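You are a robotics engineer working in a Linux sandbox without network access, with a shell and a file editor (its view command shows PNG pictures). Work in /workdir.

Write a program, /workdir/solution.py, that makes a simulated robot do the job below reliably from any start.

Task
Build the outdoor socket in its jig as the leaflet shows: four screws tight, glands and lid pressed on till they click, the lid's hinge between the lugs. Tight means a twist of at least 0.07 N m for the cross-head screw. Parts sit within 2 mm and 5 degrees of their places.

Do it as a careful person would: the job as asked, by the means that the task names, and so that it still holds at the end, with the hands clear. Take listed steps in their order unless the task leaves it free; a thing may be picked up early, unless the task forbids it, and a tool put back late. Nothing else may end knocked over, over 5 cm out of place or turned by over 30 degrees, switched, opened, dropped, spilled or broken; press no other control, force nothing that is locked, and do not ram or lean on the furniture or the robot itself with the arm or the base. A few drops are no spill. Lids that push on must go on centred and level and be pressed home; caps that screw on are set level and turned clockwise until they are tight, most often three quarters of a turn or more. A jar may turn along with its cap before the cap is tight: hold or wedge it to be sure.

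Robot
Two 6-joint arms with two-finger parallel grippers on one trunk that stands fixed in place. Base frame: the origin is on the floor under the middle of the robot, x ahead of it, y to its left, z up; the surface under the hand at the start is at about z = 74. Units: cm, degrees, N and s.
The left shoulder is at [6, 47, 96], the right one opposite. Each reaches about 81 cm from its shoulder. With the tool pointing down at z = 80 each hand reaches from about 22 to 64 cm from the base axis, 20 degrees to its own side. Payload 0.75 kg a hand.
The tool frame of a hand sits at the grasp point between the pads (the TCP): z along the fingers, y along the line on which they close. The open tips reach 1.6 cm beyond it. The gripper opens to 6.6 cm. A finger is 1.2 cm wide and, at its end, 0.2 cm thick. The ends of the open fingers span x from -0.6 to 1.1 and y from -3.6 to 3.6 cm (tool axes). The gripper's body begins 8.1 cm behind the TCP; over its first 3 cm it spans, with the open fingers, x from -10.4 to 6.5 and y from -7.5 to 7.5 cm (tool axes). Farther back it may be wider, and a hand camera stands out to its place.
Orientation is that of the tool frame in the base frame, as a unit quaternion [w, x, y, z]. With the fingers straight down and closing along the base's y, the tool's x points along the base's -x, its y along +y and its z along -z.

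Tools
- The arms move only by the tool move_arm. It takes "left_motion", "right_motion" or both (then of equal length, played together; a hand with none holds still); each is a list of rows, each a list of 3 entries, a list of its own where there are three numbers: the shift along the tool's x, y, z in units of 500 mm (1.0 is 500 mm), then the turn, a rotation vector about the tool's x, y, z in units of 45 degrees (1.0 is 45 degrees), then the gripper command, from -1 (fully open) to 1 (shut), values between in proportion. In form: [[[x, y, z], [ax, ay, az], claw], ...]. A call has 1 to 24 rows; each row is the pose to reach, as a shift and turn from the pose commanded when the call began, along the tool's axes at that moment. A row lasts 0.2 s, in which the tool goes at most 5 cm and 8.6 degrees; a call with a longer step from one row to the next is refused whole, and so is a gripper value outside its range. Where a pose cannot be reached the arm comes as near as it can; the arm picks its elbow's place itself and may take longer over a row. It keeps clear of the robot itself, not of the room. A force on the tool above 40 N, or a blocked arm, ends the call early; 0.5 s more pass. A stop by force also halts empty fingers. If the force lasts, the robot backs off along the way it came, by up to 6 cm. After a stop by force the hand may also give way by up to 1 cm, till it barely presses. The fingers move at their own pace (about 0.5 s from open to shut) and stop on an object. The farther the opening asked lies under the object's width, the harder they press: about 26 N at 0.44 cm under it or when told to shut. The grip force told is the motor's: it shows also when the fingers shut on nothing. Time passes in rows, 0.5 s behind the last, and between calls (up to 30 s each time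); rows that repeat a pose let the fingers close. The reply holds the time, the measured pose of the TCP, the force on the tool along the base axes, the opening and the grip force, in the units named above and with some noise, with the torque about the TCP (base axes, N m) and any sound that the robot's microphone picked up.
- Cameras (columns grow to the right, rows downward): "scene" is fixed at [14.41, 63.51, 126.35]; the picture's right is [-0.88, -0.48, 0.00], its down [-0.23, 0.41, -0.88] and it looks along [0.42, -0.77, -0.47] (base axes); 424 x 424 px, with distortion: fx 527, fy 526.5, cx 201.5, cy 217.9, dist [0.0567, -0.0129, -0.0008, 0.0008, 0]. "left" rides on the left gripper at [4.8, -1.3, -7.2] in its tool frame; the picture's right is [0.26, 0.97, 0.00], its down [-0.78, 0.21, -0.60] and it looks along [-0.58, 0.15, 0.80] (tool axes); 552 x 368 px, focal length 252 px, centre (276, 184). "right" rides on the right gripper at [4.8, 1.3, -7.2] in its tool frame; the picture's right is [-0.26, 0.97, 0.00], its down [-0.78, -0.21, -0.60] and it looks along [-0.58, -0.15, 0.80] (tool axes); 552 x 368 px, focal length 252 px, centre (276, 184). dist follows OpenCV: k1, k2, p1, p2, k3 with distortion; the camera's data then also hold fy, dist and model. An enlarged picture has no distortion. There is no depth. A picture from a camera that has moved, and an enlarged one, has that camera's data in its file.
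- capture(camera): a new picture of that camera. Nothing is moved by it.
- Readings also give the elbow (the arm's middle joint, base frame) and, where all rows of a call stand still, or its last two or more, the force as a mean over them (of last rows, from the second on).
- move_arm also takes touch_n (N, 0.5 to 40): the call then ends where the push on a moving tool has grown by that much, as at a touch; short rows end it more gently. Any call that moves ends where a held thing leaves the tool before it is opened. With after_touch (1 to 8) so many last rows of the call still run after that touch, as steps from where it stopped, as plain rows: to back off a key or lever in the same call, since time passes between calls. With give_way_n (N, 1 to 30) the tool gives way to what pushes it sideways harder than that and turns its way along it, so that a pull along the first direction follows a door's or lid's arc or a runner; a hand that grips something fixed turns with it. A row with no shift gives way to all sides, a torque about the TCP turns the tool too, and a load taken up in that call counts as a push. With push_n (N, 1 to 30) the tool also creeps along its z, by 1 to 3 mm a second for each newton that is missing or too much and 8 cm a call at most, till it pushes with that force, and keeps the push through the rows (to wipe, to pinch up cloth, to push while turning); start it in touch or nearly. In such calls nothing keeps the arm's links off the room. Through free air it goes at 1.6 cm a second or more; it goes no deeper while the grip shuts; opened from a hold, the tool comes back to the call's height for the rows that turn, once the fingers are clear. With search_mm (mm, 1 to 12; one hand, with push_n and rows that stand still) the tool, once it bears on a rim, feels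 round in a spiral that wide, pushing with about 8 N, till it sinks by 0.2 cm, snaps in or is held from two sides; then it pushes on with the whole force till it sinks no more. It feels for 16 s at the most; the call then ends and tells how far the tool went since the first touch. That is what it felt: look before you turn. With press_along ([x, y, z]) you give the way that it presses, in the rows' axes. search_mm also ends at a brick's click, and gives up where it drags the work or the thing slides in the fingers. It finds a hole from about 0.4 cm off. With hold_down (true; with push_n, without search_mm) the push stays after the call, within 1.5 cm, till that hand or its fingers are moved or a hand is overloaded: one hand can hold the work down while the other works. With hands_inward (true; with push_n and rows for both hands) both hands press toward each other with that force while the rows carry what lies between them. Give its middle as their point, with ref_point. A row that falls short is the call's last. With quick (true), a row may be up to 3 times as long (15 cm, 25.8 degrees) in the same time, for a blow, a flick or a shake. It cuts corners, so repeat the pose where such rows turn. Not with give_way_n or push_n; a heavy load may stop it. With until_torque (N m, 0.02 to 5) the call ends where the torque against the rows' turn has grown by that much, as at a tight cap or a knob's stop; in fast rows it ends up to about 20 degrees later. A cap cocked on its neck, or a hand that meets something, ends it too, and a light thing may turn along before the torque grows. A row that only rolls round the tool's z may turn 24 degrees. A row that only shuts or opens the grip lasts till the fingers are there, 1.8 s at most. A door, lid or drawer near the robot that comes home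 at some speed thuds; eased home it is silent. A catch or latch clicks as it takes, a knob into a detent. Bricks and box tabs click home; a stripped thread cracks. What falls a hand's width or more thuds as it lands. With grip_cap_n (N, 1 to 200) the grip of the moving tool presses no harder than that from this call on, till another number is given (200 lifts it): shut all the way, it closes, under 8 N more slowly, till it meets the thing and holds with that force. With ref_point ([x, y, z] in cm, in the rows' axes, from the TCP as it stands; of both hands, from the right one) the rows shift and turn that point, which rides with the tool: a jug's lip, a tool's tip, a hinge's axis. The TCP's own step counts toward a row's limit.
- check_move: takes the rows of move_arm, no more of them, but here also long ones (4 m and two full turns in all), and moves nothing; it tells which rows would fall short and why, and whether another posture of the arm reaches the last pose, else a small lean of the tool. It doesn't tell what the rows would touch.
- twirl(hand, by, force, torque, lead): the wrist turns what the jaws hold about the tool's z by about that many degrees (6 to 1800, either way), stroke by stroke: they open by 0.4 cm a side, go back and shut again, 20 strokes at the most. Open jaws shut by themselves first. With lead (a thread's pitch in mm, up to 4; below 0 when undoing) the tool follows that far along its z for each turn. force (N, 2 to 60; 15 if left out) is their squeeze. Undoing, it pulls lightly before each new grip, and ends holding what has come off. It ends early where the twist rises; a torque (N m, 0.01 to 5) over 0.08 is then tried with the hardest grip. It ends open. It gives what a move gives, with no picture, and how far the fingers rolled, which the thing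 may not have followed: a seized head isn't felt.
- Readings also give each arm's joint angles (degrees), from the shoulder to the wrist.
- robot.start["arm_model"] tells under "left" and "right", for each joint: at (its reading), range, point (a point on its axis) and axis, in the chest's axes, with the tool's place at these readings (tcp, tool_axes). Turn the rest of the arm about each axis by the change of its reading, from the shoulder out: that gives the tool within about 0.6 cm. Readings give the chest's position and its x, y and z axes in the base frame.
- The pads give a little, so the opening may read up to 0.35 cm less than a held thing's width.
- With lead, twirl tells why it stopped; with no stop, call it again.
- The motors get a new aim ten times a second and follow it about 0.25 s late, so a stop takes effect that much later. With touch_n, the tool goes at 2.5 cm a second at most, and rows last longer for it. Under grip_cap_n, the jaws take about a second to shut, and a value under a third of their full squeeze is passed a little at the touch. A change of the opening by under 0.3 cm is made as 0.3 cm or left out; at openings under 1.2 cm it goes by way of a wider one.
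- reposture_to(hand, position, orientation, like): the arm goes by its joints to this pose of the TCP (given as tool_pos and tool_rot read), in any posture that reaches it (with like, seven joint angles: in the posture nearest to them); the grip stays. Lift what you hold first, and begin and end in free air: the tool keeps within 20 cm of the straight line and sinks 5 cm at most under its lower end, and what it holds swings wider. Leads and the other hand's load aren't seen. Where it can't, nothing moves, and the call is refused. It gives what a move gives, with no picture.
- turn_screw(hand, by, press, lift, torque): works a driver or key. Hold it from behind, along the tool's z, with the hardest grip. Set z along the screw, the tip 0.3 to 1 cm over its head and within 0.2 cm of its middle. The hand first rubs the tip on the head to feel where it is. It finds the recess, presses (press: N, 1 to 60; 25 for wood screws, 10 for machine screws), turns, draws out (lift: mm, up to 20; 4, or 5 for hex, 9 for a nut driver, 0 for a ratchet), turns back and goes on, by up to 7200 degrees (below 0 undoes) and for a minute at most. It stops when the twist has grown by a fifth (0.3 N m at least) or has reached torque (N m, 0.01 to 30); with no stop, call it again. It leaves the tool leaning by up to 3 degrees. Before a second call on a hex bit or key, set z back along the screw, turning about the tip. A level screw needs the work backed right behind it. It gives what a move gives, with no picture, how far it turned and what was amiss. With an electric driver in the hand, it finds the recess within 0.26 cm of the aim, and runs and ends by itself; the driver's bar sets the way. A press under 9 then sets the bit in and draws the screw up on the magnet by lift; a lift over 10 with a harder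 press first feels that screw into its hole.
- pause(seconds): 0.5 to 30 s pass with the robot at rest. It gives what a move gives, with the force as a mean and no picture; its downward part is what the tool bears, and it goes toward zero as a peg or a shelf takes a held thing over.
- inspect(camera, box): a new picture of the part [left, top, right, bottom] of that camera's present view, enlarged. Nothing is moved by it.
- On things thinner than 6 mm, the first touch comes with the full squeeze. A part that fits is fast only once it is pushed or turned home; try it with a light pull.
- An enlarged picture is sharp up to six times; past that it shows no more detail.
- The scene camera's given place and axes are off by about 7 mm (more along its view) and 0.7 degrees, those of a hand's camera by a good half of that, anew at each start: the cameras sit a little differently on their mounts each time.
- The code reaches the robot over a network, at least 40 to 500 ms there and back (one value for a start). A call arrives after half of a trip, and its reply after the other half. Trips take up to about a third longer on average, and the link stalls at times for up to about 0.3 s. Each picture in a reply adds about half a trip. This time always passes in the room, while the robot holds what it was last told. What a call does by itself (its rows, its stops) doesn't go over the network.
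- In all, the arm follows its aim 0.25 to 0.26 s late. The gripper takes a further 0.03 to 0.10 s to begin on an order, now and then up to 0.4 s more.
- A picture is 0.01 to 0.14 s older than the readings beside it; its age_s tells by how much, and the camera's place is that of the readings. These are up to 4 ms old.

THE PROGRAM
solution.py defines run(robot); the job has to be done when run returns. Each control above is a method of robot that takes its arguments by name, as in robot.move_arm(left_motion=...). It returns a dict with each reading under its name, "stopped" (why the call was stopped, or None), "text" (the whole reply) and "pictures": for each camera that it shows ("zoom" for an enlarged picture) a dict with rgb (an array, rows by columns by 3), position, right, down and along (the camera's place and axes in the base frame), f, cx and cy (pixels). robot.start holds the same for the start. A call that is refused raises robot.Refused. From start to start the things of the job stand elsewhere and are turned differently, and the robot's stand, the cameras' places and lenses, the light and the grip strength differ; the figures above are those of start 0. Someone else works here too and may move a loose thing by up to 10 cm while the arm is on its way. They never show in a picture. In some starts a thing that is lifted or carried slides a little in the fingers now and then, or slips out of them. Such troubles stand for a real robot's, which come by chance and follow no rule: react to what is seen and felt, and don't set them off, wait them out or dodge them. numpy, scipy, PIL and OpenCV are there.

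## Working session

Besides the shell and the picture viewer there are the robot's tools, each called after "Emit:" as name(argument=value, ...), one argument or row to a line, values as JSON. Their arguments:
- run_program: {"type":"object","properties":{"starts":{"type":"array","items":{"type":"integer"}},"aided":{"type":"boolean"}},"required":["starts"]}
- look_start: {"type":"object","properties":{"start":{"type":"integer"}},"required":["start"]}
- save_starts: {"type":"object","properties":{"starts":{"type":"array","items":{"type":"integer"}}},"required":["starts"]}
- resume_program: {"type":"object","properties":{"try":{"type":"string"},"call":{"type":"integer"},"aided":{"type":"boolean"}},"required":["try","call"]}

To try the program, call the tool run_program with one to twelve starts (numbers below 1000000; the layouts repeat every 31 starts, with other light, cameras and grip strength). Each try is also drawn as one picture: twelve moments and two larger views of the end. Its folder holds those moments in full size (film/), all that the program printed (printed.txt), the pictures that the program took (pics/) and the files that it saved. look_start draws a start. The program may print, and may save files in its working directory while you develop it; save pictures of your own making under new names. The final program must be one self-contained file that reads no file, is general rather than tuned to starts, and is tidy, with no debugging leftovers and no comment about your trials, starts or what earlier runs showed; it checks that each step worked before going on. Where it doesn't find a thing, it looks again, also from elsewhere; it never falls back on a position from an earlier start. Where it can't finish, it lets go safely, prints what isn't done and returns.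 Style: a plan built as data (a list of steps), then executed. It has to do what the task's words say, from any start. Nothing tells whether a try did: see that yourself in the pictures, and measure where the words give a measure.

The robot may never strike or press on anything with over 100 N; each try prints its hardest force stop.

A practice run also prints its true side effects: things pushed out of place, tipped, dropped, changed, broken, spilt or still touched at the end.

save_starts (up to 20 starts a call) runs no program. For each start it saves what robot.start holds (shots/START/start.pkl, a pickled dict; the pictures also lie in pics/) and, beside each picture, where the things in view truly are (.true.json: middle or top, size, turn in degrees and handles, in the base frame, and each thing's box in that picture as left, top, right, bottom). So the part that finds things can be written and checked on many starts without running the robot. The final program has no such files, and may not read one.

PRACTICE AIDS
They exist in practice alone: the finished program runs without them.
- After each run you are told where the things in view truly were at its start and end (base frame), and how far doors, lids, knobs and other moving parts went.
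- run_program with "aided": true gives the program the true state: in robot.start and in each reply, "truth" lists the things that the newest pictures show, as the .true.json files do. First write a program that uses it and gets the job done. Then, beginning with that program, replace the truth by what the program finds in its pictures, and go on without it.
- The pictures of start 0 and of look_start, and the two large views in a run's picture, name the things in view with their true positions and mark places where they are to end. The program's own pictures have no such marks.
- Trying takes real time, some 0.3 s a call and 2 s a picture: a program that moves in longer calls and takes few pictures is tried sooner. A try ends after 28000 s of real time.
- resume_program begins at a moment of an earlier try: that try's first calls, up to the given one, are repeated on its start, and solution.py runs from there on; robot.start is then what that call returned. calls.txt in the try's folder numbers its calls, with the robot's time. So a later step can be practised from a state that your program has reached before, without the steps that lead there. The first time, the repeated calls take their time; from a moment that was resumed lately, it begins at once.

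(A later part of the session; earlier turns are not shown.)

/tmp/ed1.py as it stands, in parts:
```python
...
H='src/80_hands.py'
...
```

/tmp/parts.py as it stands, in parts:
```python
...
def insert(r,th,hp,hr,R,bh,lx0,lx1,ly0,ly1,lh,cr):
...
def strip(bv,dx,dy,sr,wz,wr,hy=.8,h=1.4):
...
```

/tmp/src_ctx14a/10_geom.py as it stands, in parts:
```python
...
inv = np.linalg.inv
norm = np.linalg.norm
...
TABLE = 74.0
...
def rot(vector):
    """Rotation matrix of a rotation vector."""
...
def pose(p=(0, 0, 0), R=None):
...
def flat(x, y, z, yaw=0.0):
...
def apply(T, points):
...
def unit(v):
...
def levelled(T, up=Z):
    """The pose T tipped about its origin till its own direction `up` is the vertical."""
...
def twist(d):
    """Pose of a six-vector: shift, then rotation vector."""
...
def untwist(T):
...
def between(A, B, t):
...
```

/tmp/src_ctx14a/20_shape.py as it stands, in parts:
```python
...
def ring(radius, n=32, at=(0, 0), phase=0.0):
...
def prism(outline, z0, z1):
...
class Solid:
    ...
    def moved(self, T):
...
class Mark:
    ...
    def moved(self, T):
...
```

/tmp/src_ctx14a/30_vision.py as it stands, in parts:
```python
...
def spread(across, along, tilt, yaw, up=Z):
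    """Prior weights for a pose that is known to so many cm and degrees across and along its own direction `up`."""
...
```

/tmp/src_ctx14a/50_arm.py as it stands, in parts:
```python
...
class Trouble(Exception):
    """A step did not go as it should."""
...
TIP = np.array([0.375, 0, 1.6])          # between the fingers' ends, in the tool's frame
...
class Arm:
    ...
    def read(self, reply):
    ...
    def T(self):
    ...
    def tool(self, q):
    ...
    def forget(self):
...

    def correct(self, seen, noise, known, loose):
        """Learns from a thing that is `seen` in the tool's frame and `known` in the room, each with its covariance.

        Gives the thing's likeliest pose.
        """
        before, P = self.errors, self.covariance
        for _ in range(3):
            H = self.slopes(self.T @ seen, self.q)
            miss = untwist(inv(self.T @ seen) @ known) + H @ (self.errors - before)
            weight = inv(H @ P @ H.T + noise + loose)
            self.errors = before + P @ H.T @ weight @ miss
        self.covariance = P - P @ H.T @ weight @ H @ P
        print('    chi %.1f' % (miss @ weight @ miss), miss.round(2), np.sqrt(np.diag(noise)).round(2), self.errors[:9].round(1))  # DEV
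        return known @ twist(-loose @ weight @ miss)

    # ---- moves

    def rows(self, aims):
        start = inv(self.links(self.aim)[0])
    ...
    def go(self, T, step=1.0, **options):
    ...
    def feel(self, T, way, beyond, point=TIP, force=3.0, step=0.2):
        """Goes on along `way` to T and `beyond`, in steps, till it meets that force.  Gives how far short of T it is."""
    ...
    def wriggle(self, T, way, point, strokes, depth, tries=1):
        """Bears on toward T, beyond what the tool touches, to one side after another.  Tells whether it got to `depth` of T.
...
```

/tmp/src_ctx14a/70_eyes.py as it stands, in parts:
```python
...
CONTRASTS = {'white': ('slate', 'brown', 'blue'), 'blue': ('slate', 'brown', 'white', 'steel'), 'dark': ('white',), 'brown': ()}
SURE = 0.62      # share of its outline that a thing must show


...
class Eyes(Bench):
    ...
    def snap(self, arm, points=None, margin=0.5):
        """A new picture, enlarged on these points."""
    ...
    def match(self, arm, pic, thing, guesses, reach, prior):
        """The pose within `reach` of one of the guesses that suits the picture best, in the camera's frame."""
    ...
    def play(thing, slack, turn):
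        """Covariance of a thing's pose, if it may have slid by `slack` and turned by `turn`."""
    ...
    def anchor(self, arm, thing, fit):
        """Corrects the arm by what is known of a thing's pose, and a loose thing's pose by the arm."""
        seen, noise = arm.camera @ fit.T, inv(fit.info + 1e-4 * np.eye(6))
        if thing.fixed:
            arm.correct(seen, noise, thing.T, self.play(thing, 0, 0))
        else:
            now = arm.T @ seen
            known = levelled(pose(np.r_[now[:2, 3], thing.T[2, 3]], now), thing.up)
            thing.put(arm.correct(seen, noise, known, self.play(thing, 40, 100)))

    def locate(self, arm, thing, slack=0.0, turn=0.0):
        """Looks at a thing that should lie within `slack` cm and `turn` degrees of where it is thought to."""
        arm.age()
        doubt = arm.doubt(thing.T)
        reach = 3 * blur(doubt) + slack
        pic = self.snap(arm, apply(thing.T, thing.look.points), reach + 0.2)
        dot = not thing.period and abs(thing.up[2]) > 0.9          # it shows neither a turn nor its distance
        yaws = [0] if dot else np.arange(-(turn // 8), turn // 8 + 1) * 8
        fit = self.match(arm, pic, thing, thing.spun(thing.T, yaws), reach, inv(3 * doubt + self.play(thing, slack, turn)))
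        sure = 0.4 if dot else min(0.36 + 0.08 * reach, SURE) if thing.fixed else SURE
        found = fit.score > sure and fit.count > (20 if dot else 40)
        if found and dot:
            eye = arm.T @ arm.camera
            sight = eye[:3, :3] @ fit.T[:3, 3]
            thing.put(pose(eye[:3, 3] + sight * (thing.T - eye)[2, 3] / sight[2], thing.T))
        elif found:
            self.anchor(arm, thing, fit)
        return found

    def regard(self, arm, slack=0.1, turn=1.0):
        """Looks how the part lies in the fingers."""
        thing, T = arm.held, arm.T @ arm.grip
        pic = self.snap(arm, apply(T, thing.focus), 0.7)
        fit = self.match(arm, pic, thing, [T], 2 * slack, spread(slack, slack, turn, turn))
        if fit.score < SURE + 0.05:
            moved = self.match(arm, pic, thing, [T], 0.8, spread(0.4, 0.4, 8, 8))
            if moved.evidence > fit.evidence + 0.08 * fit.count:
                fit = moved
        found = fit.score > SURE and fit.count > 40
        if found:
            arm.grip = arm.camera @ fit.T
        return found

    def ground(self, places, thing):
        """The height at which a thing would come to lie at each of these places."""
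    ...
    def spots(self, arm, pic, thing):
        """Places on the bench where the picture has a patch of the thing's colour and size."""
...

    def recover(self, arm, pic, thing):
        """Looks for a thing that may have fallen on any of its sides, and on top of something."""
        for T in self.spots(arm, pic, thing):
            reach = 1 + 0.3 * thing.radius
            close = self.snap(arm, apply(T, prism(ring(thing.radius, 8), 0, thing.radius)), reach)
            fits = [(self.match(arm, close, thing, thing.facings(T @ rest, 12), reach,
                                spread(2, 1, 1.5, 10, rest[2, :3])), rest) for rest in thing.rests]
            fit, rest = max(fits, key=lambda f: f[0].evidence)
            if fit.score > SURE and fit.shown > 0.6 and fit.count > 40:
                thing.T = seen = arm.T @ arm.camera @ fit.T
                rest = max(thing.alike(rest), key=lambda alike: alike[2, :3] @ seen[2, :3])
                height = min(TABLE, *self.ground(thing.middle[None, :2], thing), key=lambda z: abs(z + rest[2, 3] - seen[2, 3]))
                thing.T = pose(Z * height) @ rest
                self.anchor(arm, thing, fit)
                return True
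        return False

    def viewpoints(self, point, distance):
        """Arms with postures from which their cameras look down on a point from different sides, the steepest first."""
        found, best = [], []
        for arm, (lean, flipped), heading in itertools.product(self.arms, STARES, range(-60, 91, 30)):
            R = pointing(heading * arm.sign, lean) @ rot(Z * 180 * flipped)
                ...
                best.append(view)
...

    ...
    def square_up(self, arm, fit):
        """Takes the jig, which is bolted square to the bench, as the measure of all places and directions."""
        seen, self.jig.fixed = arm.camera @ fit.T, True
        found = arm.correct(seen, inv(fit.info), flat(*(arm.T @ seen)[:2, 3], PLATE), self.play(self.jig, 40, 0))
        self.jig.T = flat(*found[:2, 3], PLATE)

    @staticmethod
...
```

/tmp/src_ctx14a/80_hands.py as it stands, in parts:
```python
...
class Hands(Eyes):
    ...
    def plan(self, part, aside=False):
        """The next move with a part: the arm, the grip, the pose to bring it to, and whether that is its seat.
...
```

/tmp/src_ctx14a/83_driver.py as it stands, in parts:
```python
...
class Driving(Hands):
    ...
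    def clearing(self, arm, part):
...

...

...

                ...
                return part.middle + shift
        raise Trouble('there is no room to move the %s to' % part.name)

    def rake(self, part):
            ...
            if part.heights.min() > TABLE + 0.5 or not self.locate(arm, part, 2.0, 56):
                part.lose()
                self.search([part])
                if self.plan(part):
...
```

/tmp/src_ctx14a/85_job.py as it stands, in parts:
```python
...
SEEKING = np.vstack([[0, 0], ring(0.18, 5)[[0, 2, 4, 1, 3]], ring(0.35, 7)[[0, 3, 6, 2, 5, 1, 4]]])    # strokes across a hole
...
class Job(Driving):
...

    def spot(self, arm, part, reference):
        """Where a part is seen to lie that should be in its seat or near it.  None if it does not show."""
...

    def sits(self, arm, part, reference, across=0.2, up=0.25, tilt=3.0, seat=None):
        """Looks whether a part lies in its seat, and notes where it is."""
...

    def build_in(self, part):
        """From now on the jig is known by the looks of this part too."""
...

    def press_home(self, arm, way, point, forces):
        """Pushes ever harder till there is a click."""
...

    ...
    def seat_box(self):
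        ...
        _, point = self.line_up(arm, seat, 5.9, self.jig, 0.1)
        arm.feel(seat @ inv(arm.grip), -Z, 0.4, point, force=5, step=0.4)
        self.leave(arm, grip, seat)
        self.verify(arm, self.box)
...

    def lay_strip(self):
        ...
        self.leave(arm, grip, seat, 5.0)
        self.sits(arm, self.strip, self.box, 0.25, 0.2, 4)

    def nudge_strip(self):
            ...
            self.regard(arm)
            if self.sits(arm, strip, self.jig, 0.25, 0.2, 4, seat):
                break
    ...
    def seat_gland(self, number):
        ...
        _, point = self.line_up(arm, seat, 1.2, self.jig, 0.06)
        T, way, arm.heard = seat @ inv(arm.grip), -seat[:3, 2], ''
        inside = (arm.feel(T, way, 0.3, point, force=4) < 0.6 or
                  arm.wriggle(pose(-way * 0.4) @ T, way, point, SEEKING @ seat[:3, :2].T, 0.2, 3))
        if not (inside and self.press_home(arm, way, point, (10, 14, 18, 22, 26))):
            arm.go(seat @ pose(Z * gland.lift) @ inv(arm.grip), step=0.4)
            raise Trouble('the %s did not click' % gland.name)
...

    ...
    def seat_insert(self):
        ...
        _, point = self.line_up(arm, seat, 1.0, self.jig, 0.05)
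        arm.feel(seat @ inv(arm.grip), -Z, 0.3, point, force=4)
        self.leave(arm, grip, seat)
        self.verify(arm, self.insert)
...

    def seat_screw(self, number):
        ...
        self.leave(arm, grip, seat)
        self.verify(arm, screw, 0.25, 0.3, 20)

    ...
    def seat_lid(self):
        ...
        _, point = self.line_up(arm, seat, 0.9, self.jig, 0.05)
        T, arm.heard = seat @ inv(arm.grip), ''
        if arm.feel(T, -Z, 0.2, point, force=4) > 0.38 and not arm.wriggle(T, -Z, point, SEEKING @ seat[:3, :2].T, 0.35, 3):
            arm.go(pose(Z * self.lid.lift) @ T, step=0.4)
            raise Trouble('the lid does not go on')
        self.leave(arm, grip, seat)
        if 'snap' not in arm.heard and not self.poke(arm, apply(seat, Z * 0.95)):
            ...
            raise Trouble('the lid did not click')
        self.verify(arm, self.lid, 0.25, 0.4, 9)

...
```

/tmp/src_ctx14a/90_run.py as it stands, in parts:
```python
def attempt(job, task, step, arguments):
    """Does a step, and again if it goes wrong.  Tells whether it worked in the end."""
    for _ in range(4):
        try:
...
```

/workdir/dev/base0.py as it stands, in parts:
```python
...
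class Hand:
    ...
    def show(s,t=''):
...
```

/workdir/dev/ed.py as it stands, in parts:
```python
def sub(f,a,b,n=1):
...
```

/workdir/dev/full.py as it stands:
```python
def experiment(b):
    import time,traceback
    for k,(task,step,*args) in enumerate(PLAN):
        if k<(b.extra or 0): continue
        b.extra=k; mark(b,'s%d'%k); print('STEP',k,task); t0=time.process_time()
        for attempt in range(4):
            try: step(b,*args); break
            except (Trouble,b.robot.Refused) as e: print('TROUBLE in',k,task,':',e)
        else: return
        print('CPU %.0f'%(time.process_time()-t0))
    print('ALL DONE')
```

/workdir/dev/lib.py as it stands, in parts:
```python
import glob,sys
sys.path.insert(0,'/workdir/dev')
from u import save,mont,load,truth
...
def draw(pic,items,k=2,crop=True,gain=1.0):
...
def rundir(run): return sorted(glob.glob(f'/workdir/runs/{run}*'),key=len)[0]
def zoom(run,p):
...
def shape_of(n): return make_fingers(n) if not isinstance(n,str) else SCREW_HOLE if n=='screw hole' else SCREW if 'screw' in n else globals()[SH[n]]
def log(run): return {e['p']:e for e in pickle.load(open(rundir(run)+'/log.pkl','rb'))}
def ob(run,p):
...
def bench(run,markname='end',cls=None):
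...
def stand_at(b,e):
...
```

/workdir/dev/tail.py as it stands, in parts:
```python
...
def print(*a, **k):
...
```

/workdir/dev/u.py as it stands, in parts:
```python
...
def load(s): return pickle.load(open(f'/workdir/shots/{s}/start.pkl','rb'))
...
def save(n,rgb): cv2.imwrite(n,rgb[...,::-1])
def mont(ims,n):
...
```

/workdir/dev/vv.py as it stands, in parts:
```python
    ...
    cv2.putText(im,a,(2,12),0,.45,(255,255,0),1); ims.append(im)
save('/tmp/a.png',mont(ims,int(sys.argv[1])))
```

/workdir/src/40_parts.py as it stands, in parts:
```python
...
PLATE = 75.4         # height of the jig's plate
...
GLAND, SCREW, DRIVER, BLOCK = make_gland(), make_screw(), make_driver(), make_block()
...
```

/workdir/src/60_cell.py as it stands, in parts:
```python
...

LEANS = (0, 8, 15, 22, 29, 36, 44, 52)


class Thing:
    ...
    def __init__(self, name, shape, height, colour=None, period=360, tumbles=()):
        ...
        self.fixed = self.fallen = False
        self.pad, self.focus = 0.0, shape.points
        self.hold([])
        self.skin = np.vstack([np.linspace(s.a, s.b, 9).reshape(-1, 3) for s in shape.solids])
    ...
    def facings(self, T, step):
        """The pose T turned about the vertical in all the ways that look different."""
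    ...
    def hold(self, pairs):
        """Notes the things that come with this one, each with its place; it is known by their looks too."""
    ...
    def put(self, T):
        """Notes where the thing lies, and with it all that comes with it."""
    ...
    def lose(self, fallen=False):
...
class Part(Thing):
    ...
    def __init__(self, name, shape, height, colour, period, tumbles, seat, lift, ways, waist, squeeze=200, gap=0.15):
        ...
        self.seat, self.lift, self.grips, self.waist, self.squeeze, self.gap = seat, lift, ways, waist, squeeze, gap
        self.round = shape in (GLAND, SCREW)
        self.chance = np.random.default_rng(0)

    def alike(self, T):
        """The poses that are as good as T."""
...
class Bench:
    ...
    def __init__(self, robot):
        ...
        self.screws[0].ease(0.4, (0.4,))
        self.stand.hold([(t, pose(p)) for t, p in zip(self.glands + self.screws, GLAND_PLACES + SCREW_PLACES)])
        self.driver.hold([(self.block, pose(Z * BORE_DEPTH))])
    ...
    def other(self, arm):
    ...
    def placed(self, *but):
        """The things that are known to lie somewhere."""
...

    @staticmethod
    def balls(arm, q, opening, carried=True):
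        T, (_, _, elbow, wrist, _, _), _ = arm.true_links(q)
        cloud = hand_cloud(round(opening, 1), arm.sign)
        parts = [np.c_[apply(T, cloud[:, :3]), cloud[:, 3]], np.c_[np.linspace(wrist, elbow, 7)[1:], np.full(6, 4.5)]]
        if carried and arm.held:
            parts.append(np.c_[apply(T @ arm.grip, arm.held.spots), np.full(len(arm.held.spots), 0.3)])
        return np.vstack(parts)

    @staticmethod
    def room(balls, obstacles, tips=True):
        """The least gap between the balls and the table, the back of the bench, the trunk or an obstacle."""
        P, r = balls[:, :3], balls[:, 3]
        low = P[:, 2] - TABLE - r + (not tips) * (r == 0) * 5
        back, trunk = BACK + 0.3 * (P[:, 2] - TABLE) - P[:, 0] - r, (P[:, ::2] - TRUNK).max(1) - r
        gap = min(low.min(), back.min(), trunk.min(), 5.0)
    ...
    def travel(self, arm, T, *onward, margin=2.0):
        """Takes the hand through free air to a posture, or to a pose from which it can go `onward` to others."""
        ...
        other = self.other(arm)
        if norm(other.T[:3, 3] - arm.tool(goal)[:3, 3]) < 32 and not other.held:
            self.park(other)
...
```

```bash
cd /workdir; for s in 3 9 6 19; do echo step $s; for r in runs/06*_start* runs/059_start* runs/058_start*; do python3 - $r $s <<'E'
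import sys,re
names={'3':'set the box','9':'set the insert','6':'press in the right','19':'press the lid'}
t=open(sys.argv[1]+'/dev.txt').read().split('STEP ')
t=[x for x in t if names[sys.argv[2]] in x.split('\n')[0]]
if t:
    L=t[0].split('\n'); k=[i for i,l in enumerate(L) if 'line up' in l]
    if k:
        f=[]
        for l in L[k[-1]+1:]:
            if 'feel left' in l: f.append(l.split()[4])
            elif f: break
        print(f[-1] if f else '-',end=' ')
E
done; echo; done; grep -h 'misfit \(box\|insert\|gasket\|lid\)' runs/060*/dev.txt runs/059*/dev.txt | sort | cut -c3-70 | awk '{printf "%s | ", $0; if (NR%3==0) print ""}'
```

```text
step 3
-0.04 -0.04 5.35 -0.06 -0.03 -0.02 -0.03 -0.03 -0.02 -0.06 -0.06 -0.03 0.02 -0.01 0.05 -0.05 -0.08 -0.04 -0.01 0.01 -0.02 0.01 -0.03 -0.05 
step 9
-0.07 0.40 0.73 0.37 0.05 0.34 0.38 -0.06 -0.10 -0.09 -0.07 -0.05 -0.06 -0.00 -0.11 0.15 0.37 0.61 0.43 -0.06 
step 6
0.21 0.21 0.12 0.11 0.16 0.10 0.12 0.17 0.19 0.13 0.10 0.14 0.79 0.09 0.14 0.07 0.13 0.11 0.11 0.07 0.21 
step 19
0.19 0.16 0.18 0.15 0.21 0.54 0.11 5.37 0.42 0.09 0.14 0.13 0.17 0.13 
misfit box [ 0.02  0.01 -0.05  0.17 -0.07 -0.03] | misfit box [ 0.03 -0.01 -0.03 -0.25  0.15  0.06] | misfit box [ 0.04  0.03 -0.04 -0.09  0.16 -0.02] | 
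misfit box [ 0.04  0.04 -0.02 -0.07  0.08  0.  ] | misfit box [ 0.05  0.   -0.02  0.08  0.09 -0.02] | misfit box [ 0.06 -0.04 -0.02 -0.09  0.23  0.03] | 
misfit box [ 0.06 -0.07 -0.02 -0.24  0.22 -0.01] | misfit box [ 0.07  0.05 -0.05  0.2  -0.16 -0.08] | misfit box [-0.    0.07 -0.02  0.19 -0.19 -0.29] | 
misfit box [-0.01  0.03 -0.03  0.01  0.23  0.23] | misfit box [-0.03  0.01 -0.01  0.08 -0.21  0.05] | misfit box [-0.03  0.02 -0.02  0.12 -0.23 -0.13] | 
misfit box [-0.05 -0.02 -0.03  0.17 -0.1  -0.02] | misfit gasket [ 0.    0.02 -0.05 -0.52 -0.27 -0.13] | misfit gasket [ 0.   -0.04 -0.06  0.09 -0.21 -0.11] | 
misfit gasket [ 0.01  0.05 -0.08 -0.3  -0.48  0.18] | misfit gasket [ 0.01 -0.01 -0.06 -0.07 -0.34 -0.28] | misfit gasket [ 0.04  0.05 -0.08 -0.16  0.61  0.03] | 
misfit gasket [ 0.05  0.04 -0.06  0.7   0.07 -0.07] | misfit gasket [ 0.05 -0.   -0.07  0.26  0.07 -0.09] | misfit gasket [ 0.05 -0.02 -0.05 -0.26 -0.03  0.42] | 
misfit gasket [-0.    0.04 -0.05  0.04  0.26  0.29] | misfit gasket [-0.01  0.01 -0.05  0.14  0.08 -0.01] | misfit gasket [-0.01 -0.04 -0.06  0.14 -0.64 -0.05] | 
misfit gasket [-0.02 -0.03 -0.07 -0.11  0.09  0.04] | misfit gasket [-0.06 -0.03 -0.07  0.44 -0.3   0.11] | misfit insert [ -0.07   0.03   0.53   0.01 -11.37   1.39] | 
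misfit insert [ 0.    0.01 -0.05 -0.08  0.22 -0.55] | misfit insert [ 0.   -0.05 -0.04 -0.37  0.35 -0.17] | misfit insert [ 0.02  0.01 -0.07 -0.15  0.05  0.47] | 
misfit insert [ 0.02 -0.01 -0.07 -0.07 -0.43 -0.06] | misfit insert [ 0.03  0.01 -0.04  0.    0.03  0.41] | misfit insert [-0.01  0.04 -0.04 -0.16  0.08  0.08] | 
misfit insert [-0.01 -0.02 -0.06 -0.05 -0.05  0.15] | misfit insert [-0.02 -0.01 -0.07  0.05  0.14  0.19] | misfit insert [-0.03  0.05 -0.05 -0.17  0.32  0.01] | 
misfit insert [-0.03  0.05 -0.06  0.11  0.23 -0.47] | misfit insert [-0.03 -0.03 -0.07 -0.13  0.36 -0.01] | misfit insert [-0.05  0.05 -0.04 -0.36  0.09 -0.03] | 
misfit lid [ -0.02  -0.01  -0.03   4.09  -5.24 179.37] | misfit lid [ 0.01  0.    0.07  1.8  -0.06  0.15] | misfit lid [ 0.01 -0.    0.09  0.31  1.38  0.96] | 
misfit lid [ 0.01 -0.06  0.08 -1.94 -0.18  0.52] | misfit lid [-0.   -0.01  0.07  0.25  0.18  0.55] | misfit lid [-0.01  0.04  0.03  6.01  3.26  0.75] | 
misfit lid [-0.01 -0.04  0.12 -0.35 -0.1  -0.19] | misfit lid [-0.01 -0.06  0.06 -1.57  0.88 -0.39] | misfit lid [-0.07 -0.07 -0.02 -1.95  3.5   1.12] | 
misfit lid [-0.08  0.03 -0.08 -0.98  3.48  1.64] | 
```

```bash
cd /workdir; export OMP_NUM_THREADS=1 OPENBLAS_NUM_THREADS=1; python3 - <<'E'
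import sys,re; sys.path.insert(0,'dev')
from ed import sub
J='src/85_job.py'
s=open(J).read()
a=s.index("    def spot(self, arm, part, reference):"); b=s.index("    def build_in(self, part):")
s=s[:a]+'''    def sits(self, arm, part, seat):
        """Looks whether a part lies in its seat, and notes where it is.  None if it does not show."""
        if not self.locate(arm, self.jig):
            return None
        pic = self.snap(arm, apply(part.T, part.shape.points), 1.0)
        reach, prior = (0.6, spread(0.3, 0.3, 6, 4)) if part.period else (0.2, spread(0.3, 0.02, 4, 4))
        fit = self.match(arm, pic, part, [part.T], reach, prior)
        if fit.score < min(part.sure, 0.55) or fit.count < 60:
            return None
        seen = arm.T @ arm.camera @ fit.T
        off = untwist(inv(seat) @ seen)
        print('  misfit', part.name, off)  # DEV
        part.fixed = all(np.less([norm(off[:2]), abs(off[2]), norm(off[3:])], part.misfit))
        part.T = seat if part.fixed else seen
        return part.fixed

    def verify(self, arm, part):
        """Makes sure that a part lies in its seat; in doubt, from other sides too.  The strip need only be near it."""
        seat, seen = part.T, False
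        for arm, q in [(arm, None), *self.viewpoints(part.middle, 18)]:
            if q is not None:
                self.travel(arm, q)
            seen |= self.sits(arm, part, seat) is not None
            if seen and (part.fixed or part is self.strip):
                return
        if not seen:
            part.lose(fallen=True)
        raise Trouble('the %s does not sit right' % part.name)

'''+s[b:]
open(J,'w').write(s)
sub(J,'''    def press_home(self''','''    @staticmethod
    def work_in(arm, seat, point, depth, step=0.2):
        """Brings the held part along its seat's axis to `depth` of it, wriggling it where it catches."""
        T, way, arm.heard = seat @ inv(arm.grip), -seat[:3, 2], ''
        for _ in range(3):
            short = arm.feel(T, way, 0.3, point, 4, step)
            aim = max(short - 0.6, 0)
            if short > depth and not arm.wriggle(pose(-way * aim) @ T, way, point, SEEKING @ seat[:3, :2].T, max(depth - aim, 0.3), 3):
                break
            if -arm.off(T, point) @ way < depth:
                return
        arm.go(pose(-way * arm.held.lift) @ T, step=0.4)
        raise Trouble('the %s does not go in' % arm.held.name)

    def press_home(self''')
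sub(J,"""        arm.feel(seat @ inv(arm.grip), -Z, 0.4, point, force=5, step=0.4)
""","""        self.work_in(arm, seat, point, 0.4, step=0.4)
""")
sub(J,"self.sits(arm, self.strip, self.box, 0.25, 0.2, 4)","self.verify(arm, self.strip)")
sub(J,"if self.sits(arm, strip, self.jig, 0.25, 0.2, 4, seat):","if self.sits(arm, strip, seat):")
sub(J,"""        T, way, arm.heard = seat @ inv(arm.grip), -seat[:3, 2], ''
        inside = (arm.feel(T, way, 0.3, point, force=4) < 0.6 or
                  arm.wriggle(pose(-way * 0.4) @ T, way, point, SEEKING @ seat[:3, :2].T, 0.2, 3))
        if not (inside and self.press_home(arm, way, point, (10, 14, 18, 22, 26))):
""","""        self.work_in(arm, seat, point, 0.6)
        if not self.press_home(arm, -seat[:3, 2], point, (10, 14, 18, 22, 26)):
""")
sub(J,"""        arm.feel(seat @ inv(arm.grip), -Z, 0.3, point, force=4)
""","""        self.work_in(arm, seat, point, 0.9)
""")
sub(J,"self.verify(arm, screw, 0.25, 0.3, 20)","self.verify(arm, screw)")
sub(J,"""        T, arm.heard = seat @ inv(arm.grip), ''
        if arm.feel(T, -Z, 0.2, point, force=4) > 0.38 and not arm.wriggle(T, -Z, point, SEEKING @ seat[:3, :2].T, 0.35, 3):
            arm.go(pose(Z * self.lid.lift) @ T, step=0.4)
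            raise Trouble('the lid does not go on')
""","""        self.work_in(arm, seat, point, 0.37)
""")
sub(J,"self.verify(arm, self.lid, 0.25, 0.4, 9)","self.verify(arm, self.lid)")
C='src/60_cell.py'
sub(C,"""        self.pad, self.focus = 0.0, shape.points
""","""        self.pad, self.focus, self.sure = 0.0, shape.points, SURE
""")
sub(C,"LEANS = (0, 8, 15, 22, 29, 36, 44, 52)\n","LEANS = (0, 8, 15, 22, 29, 36, 44, 52)\nSURE = 0.62      # share of its outline that a thing must show\n")
sub(C,"""        self.round = shape in (GLAND, SCREW)
""","""        self.round = shape in (GLAND, SCREW)
        self.misfit = (0.2, 0.25, 3.0)         # how far it may seem off its seat: across, in height and turned
""")
sub(C,"""        self.stand.hold([(t, pose(p))""","""        self.hole.sure, self.strip.misfit, self.lid.misfit = 0.55, (0.25, 0.2, 4), (0.25, 0.4, 9)
        for screw in self.screws:
            screw.sure, screw.misfit = 0.4, (0.25, 0.3, 20)
        self.stand.hold([(t, pose(p))""")
sub(C,"""        if norm(other.T[:3, 3] - arm.tool(goal)[:3, 3]) < 32 and not other.held:""",
"""        if norm(np.linspace(arm.T, arm.tool(goal), 6)[1:, :3, 3] - other.T[:3, 3], axis=1).min() < 32 and not other.held:""")
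Y='src/70_eyes.py'
sub(Y,"SURE = 0.62      # share of its outline that a thing must show\n","")
sub(Y,"""        sure = 0.4 if dot else min(0.36 + 0.08 * reach, SURE) if thing.fixed else SURE
        found = fit.score > sure and fit.count > (20 if dot else 40)
        if found and dot:
            eye = arm.T @ arm.camera
            sight = eye[:3, :3] @ fit.T[:3, 3]
            thing.put(pose(eye[:3, 3] + sight * (thing.T - eye)[2, 3] / sight[2], thing.T))
        elif found:
            self.anchor(arm, thing, fit)
        return found
""","""        if fit.score < min(0.36 + 0.08 * reach + (not thing.fixed), thing.sure) or fit.count < 35:
            return False
        if not dot:
            return self.anchor(arm, thing, fit)
        eye = arm.T @ arm.camera
        sight = eye[:3, :3] @ fit.T[:3, 3]
        thing.put(pose(eye[:3, 3] + sight * (thing.T - eye)[2, 3] / sight[2], thing.T))
        return True
""")
sub(Y,'''        """Corrects the arm by what is known of a thing's pose, and a loose thing's pose by the arm."""
        seen, noise = arm.camera @ fit.T, inv(fit.info + 1e-4 * np.eye(6))
        if thing.fixed:
            arm.correct(seen, noise, thing.T, self.play(thing, 0, 0))
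        else:
            now = arm.T @ seen
            known = levelled(pose(np.r_[now[:2, 3], thing.T[2, 3]], now), thing.up)
            thing.put(arm.correct(seen, noise, known, self.play(thing, 40, 100)))
''','''        """Corrects the arm by what is known of a thing's pose, and a loose thing's pose by the arm.

        Gives False if a fixed thing is seen where it cannot be.
        """
        seen, noise = arm.camera @ fit.T, inv(fit.info + 1e-4 * np.eye(6))
        if thing.fixed:
            return arm.correct(seen, noise, thing.T, self.play(thing, 0, 0)) is not None
        now = arm.T @ seen
        known = levelled(pose(np.r_[now[:2, 3], thing.T[2, 3]], now), thing.up)
        likeliest = arm.correct(seen, noise, known, self.play(thing, 40, 100))
        thing.put(now if likeliest is None else likeliest)
        return True
''')
sub(Y,"""            if moved.evidence > fit.evidence + 0.08 * fit.count:
""","""            between_fingers = abs(apply(arm.camera @ moved.T @ inv(arm.grip), TIP)[1]) < 0.25
            if between_fingers and moved.evidence > fit.evidence + 0.08 * fit.count:
""")
sub(Y,"""        seen, self.jig.fixed = arm.camera @ fit.T, True
        found = arm.correct(seen, inv(fit.info), flat(*(arm.T @ seen)[:2, 3], PLATE), self.play(self.jig, 40, 0))
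        self.jig.T = flat(*found[:2, 3], PLATE)
""","""        seen, self.jig.fixed = arm.camera @ fit.T, True
        found = arm.correct(seen, inv(fit.info), flat(*(arm.T @ seen)[:2, 3], PLATE), self.play(self.jig, 40, 0), np.inf)
        self.jig.T = flat(*found[:2, 3], PLATE)
""")
A='src/50_arm.py'
sub(A,"def correct(self, seen, noise, known, loose):","def correct(self, seen, noise, known, loose, limit=60):")
sub(A,"        Gives the thing's likeliest pose.\n","        Gives the thing's likeliest pose; None if the two differ by more than `limit` times their variance.\n")
sub(A,"""        self.covariance = P - P @ H.T @ weight @ H @ P
        print('    chi %.1f' % (miss @ weight @ miss), miss.round(2), np.sqrt(np.diag(noise)).round(2), self.errors[:9].round(1))  # DEV
""","""        print('    chi %.1f' % (miss @ weight @ miss), miss.round(2), np.sqrt(np.diag(noise)).round(2), self.errors[:9].round(1))  # DEV
        if miss @ weight @ miss > limit:
            self.errors = before
            return None
        self.covariance = P - P @ H.T @ weight @ H @ P
""")
E
grep -n "between(" src/*.py; grep -h ' chi ' runs/060*/dev.txt | awk '$2>18{print $2}' | sort -n | tr '\n' ' '
```

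```text
src/10_geom.py:70:def angle_between(a, b):
src/10_geom.py:76:    return rot(unit(np.cross(a, b)) * angle_between(a, b))
src/10_geom.py:93:def between(A, B, t):
src/70_eyes.py:62:            if t is not thing and angle_between(centre, sight) < 1.2 * spans:
src/70_eyes.py:205:            upright = angle_between(seen[:3, 2], Z) < 10 and abs(seen[2, 3] - thing.height) < 3.5
src/70_eyes.py:241:                found.append((angle_between(sight, -Z) + 0.1 * arm.apart(q, arm.q), sight, arm, q))
src/70_eyes.py:243:            if all(angle_between(view[1], other[1]) > 20 for other in best):
18.6 18.6 18.6 19.1 21.9 22.1 22.1 22.6 23.3 23.6 29.8 54.4 57.7 59.9 65.0 74.7 85.7 86.7 94.9 1147.1 1164.1 1196.9 
```

```bash
cd /workdir; export OMP_NUM_THREADS=1 OPENBLAS_NUM_THREADS=1; python3 - <<'E'
import sys,re; sys.path.insert(0,'dev')
from ed import sub
Y='src/70_eyes.py'
sub(Y,"""        if thing.fixed:
            return arm.correct(seen, noise, thing.T, self.play(thing, 0, 0)) is not None
""","""        if thing.fixed:
            agrees = arm.correct(seen, noise, thing.T, self.play(thing, 0, 0)) is not None
            if not agrees:
                arm.forget()
            return agrees
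""")
sub('src/10_geom.py','''def between(A, B, t):
    return A @ twist(untwist(inv(A) @ B) * t)


''','')
E
cat > dev/t_lean.py <<'E'
import sys; sys.path.insert(0,'/workdir/dev')
from lib import *
ims=[]
for a in sys.argv[1:]:
    run,p=a.split(':'); run=run.replace('_','_start'); p=int(p)
    L=[e for e in pickle.load(open(rundir(run)+'/log.pkl','rb')) if e['p']==p]; b=bench(run); pic=zoom(run,p)
    e=L[0]; arm=stand_at(b,e); t=next(t for t in b.things if t.name==e['name']); t.hold([])
    oth=[(shape_of(n),T) for n,T in e['others']]; b.around=lambda *a:oth
    eye=e['cam'][:3,3]; out=[]; t0=time.process_time(); fits=[]
    for e in L:
        T=e['guesses'][0]; mid=apply(T,t.shape.centre); sight=unit(mid-eye); m2=mid+sight/sight[2]*0.4*t.radius
        G=[pose(m2,rot(np.r_[w,0]))@pose(-mid)@F for w in np.vstack([ring(15,6),ring(32,10)]) for F in t.facings(T,18)]
        f=b.match(arm,pic,t,G,e['reach'],spread(2,2,12,12)); fits.append(f); out.append('%.2f n%3d e%4.0f (was %.2f n%d)'%(f.score,f.count,f.evidence,e['score'],e['count']))
    f=max(fits,key=lambda f:f.evidence); W=e['cam']@f.T
    print(a,' | '.join(out),'%.0fs'%(time.process_time()-t0),apply(W,t.shape.centre),W[:3,2])
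    ims.append(draw(pic,[(t.shape,f.T)]+oth,1,False))
save('/tmp/a.png',mont(ims,3))
E
python3 dev/t_lean.py 060_25:43 060_25:47 060_25:53 060_25:57 060_25:64 060_25:66
```

```text
060_25:43 0.31 n763 e -45 (was 0.28 n641) | 0.63 n605 e 150 (was 0.75 n188) | 0.62 n614 e 151 (was 0.72 n189) | 0.85 n450 e 227 (was 0.32 n422) 5s [55.676 -4.419 81.756] [-0.668  0.004 -0.745]
060_25:47 0.87 n663 e 353 (was 0.23 n570) | 0.57 n339 e  81 (was 0.54 n332) | 0.87 n663 e 353 (was 0.52 n327) | 0.71 n453 e 162 (was 0.00 n0) 5s [55.571 -4.415 81.767] [-0.75   0.     0.661]
060_25:53 0.91 n720 e 407 (was 0.17 n369) | 0.54 n531 e  70 (was 0.58 n482) | 0.53 n414 e  68 (was 0.57 n483) | 0.66 n380 e 117 (was 0.65 n380) 6s [55.564 -4.323 81.774] [-0.747  0.001  0.665]
060_25:57 0.36 n795 e  10 (was 0.28 n647) | 0.79 n436 e 192 (was 0.51 n223) | 0.78 n436 e 191 (was 0.53 n305) | 0.73 n462 e 176 (was 0.28 n293) 5s [55.573 -4.433 81.737] [ 0.74  -0.001 -0.673]
060_25:64 0.35 n592 e   5 (was 0.13 n639) | 0.64 n467 e 120 (was 0.24 n264) | 0.71 n266 e  96 (was 0.27 n407) | 0.37 n332 e   6 (was 0.39 n226) 8s [50.103 -6.595 79.075] [ 0.934 -0.002  0.358]
060_25:66 0.32 n359 e  12 (was 0.23 n396) | 0.77 n316 e  95 (was 0.28 n130) | 0.82 n269 e  89 (was 0.64 n220) | 0.51 n362 e  43 (was 0.36 n243) 7s [62.013  2.117 75.883] [ 0.369 -0.871 -0.324]
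```

View /tmp/a.png

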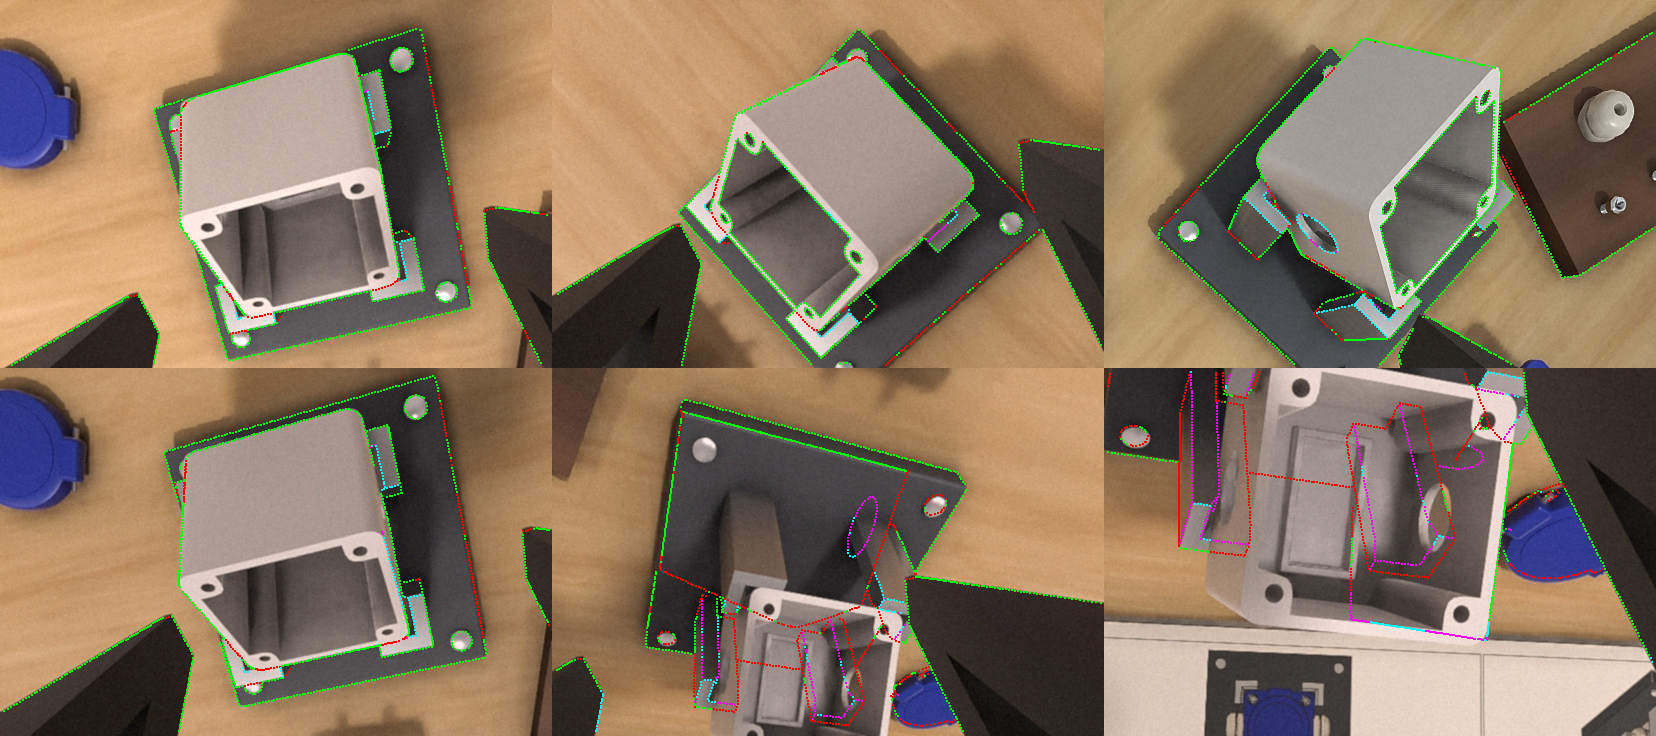

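```bash
cd /workdir; export OMP_NUM_THREADS=1 OPENBLAS_NUM_THREADS=1; python3 - <<'E'
import sys,re; sys.path.insert(0,'dev')
from ed import sub
Y='src/70_eyes.py'
s=open(Y).read()
a=s.index("    def recover(self, arm, pic, thing):"); b=s.index("    def viewpoints(self")
s=s[:a]+'''    def leaning(self, arm, pic, thing, T, reach):
        """The best fit for a thing that hangs askew on something, and so lies higher than it would at T."""
        def askew(rest):
            middle = apply(T @ rest, thing.shape.centre)
            sight = middle - (arm.T @ arm.camera)[:3, 3]
            return [pose(middle + sight / sight[2] * 0.4 * thing.radius, rot(np.r_[tilt, 0])) @ pose(-middle) @ F
                    for tilt in np.vstack([ring(15, 6), ring(32, 10)]) for F in thing.facings(T @ rest, 18)]

        prior = spread(2, 2, 12, 12)
        fit = max((self.match(arm, pic, thing, askew(rest), reach, prior) for rest in thing.rests), key=lambda f: f.evidence)
        seen, centre = arm.T @ arm.camera @ fit.T, thing.shape.centre
        sides = [seen @ pose(centre, R) @ pose(-centre) for R in Rotation.create_group('O').as_matrix()] * (thing is self.box)
        return max([fit] + [self.match(arm, pic, thing, [side], 0.6, prior) for side in sides], key=lambda f: f.evidence)

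    def recover(self, arm, pic, thing):
        """Looks for a thing that may have fallen on any of its sides, and on top of something."""
        def clear(fit):
            return fit.evidence > 0.42 * fit.count and fit.shown > 0.6 and fit.count > 100

        for T in self.spots(arm, pic, thing):
            reach = 1 + 0.3 * thing.radius
            close = self.snap(arm, apply(T, prism(ring(thing.radius, 8), 0, thing.radius)), reach)
            fits = [(self.match(arm, close, thing, thing.facings(T @ rest, 12), reach,
                                spread(2, 1, 1.5, 10, rest[2, :3])), rest) for rest in thing.rests]
            fit, rest = max(fits, key=lambda f: f[0].evidence)
            beside = self.room(np.array([[*T[:2, 3], TABLE + 1, 0]]), self.placed(), False) < 0.8 * thing.radius
            askew = self.leaning(arm, close, thing, T, reach) if beside and not clear(fit) else fit
            if clear(askew) and askew.evidence > fit.evidence + 0.05 * askew.count:
                thing.T = arm.T @ arm.camera @ askew.T
                return True
            if fit.score > SURE and fit.shown > 0.6 and fit.count > 40:
                thing.T = seen = arm.T @ arm.camera @ fit.T
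                rest = max(thing.alike(rest), key=lambda alike: alike[2, :3] @ seen[2, :3])
                height = min(TABLE, *self.ground(thing.middle[None, :2], thing), key=lambda z: abs(z + rest[2, 3] - seen[2, 3]))
                thing.T = pose(Z * height) @ rest
                return self.anchor(arm, thing, fit)
        return False

'''+s[b:]
open(Y,'w').write(s)
sub('src/83_driver.py',"""        raise Trouble('there is no room to move the %s to' % part.name)""","""        part.lose()
        raise Trouble('there is no room to move the %s to' % part.name)""")
E
cat > dev/t_lean.py <<'E'
import sys; sys.path.insert(0,'/workdir/dev')
from lib import *
ims=[]
for a in sys.argv[1:]:
    run,p=a.split(':'); run=run.replace('_','_start'); p=int(p)
    L=[e for e in pickle.load(open(rundir(run)+'/log.pkl','rb')) if e['p']==p]; b=bench(run); pic=zoom(run,p)
    for x in b.arms: x.held=None
    e=L[0]; arm=stand_at(b,e); t=next(t for t in b.things if t.name==e['name']); t.hold([])
    oth=[(shape_of(n),T) for n,T in e['others']]; b.around=lambda *a:oth
    t0=time.process_time()
    f=b.leaning(arm,pic,t,e['guesses'][0]@inv(t.rests[0]),e['reach']); W=e['cam']@f.T
    print(a,'%.2f n%3d e%4.0f shown %.2f'%(f.score,f.count,f.evidence,f.shown),'%.0fs'%(time.process_time()-t0),apply(W,t.shape.centre),W[:3,2])
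    ims.append(draw(pic,[(t.shape,f.T)]+oth,1,False))
    t.T=W; r=b.plan(t); print('   plan',r and (r[0].side,r[1].lean,r[1].rough,r[2][:3,3],r[2][:3,2],r[3]))
save('/tmp/a.png',mont(ims,3))
E
python3 dev/t_lean.py 060_25:43 060_25:47 060_25:57 060_25:64 060_25:66
```

```text
060_25:43 0.87 n687 e 345 shown 1.00 9s [55.547 -4.426 81.729] [-0.75   0.     0.662]
   plan ('right', 29, False, array([55.047, -4.343, 75.4  ]), array([ 0., -0.,  1.]), True)
060_25:47 0.87 n663 e 353 shown 1.00 11s [55.571 -4.415 81.767] [-0.75   0.     0.661]
   plan ('right', 29, False, array([55.047, -4.343, 75.4  ]), array([-0.,  0.,  1.]), True)
060_25:57 0.88 n692 e 368 shown 1.00 10s [55.565 -4.441 81.752] [-0.75  -0.001  0.662]
   plan ('right', 29, False, array([55.047, -4.343, 75.4  ]), array([ 0., -0.,  1.]), True)
060_25:64 0.64 n510 e 128 shown 1.00 15s [49.788 -6.622 79.9  ] [ 0.934 -0.002  0.358]
   plan None
060_25:66 0.77 n316 e  95 shown 0.69 11s [62.013  2.117 75.883] [ 0.369 -0.871 -0.324]
   plan None
```

```bash
cd /workdir; export OMP_NUM_THREADS=1 OPENBLAS_NUM_THREADS=1; sed -i 's/for attempt in range(4):/for attempt in range(7):/; s/        else: return/        else: b.give_up(); return/' dev/full.py; sed -i 's/for _ in range(4):/for _ in range(7):/' src/90_run.py; python3 dev/mk.py dev/full.py; python3 -m pyflakes solution.py 2>/dev/null | head
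```

```text
(no output)
```

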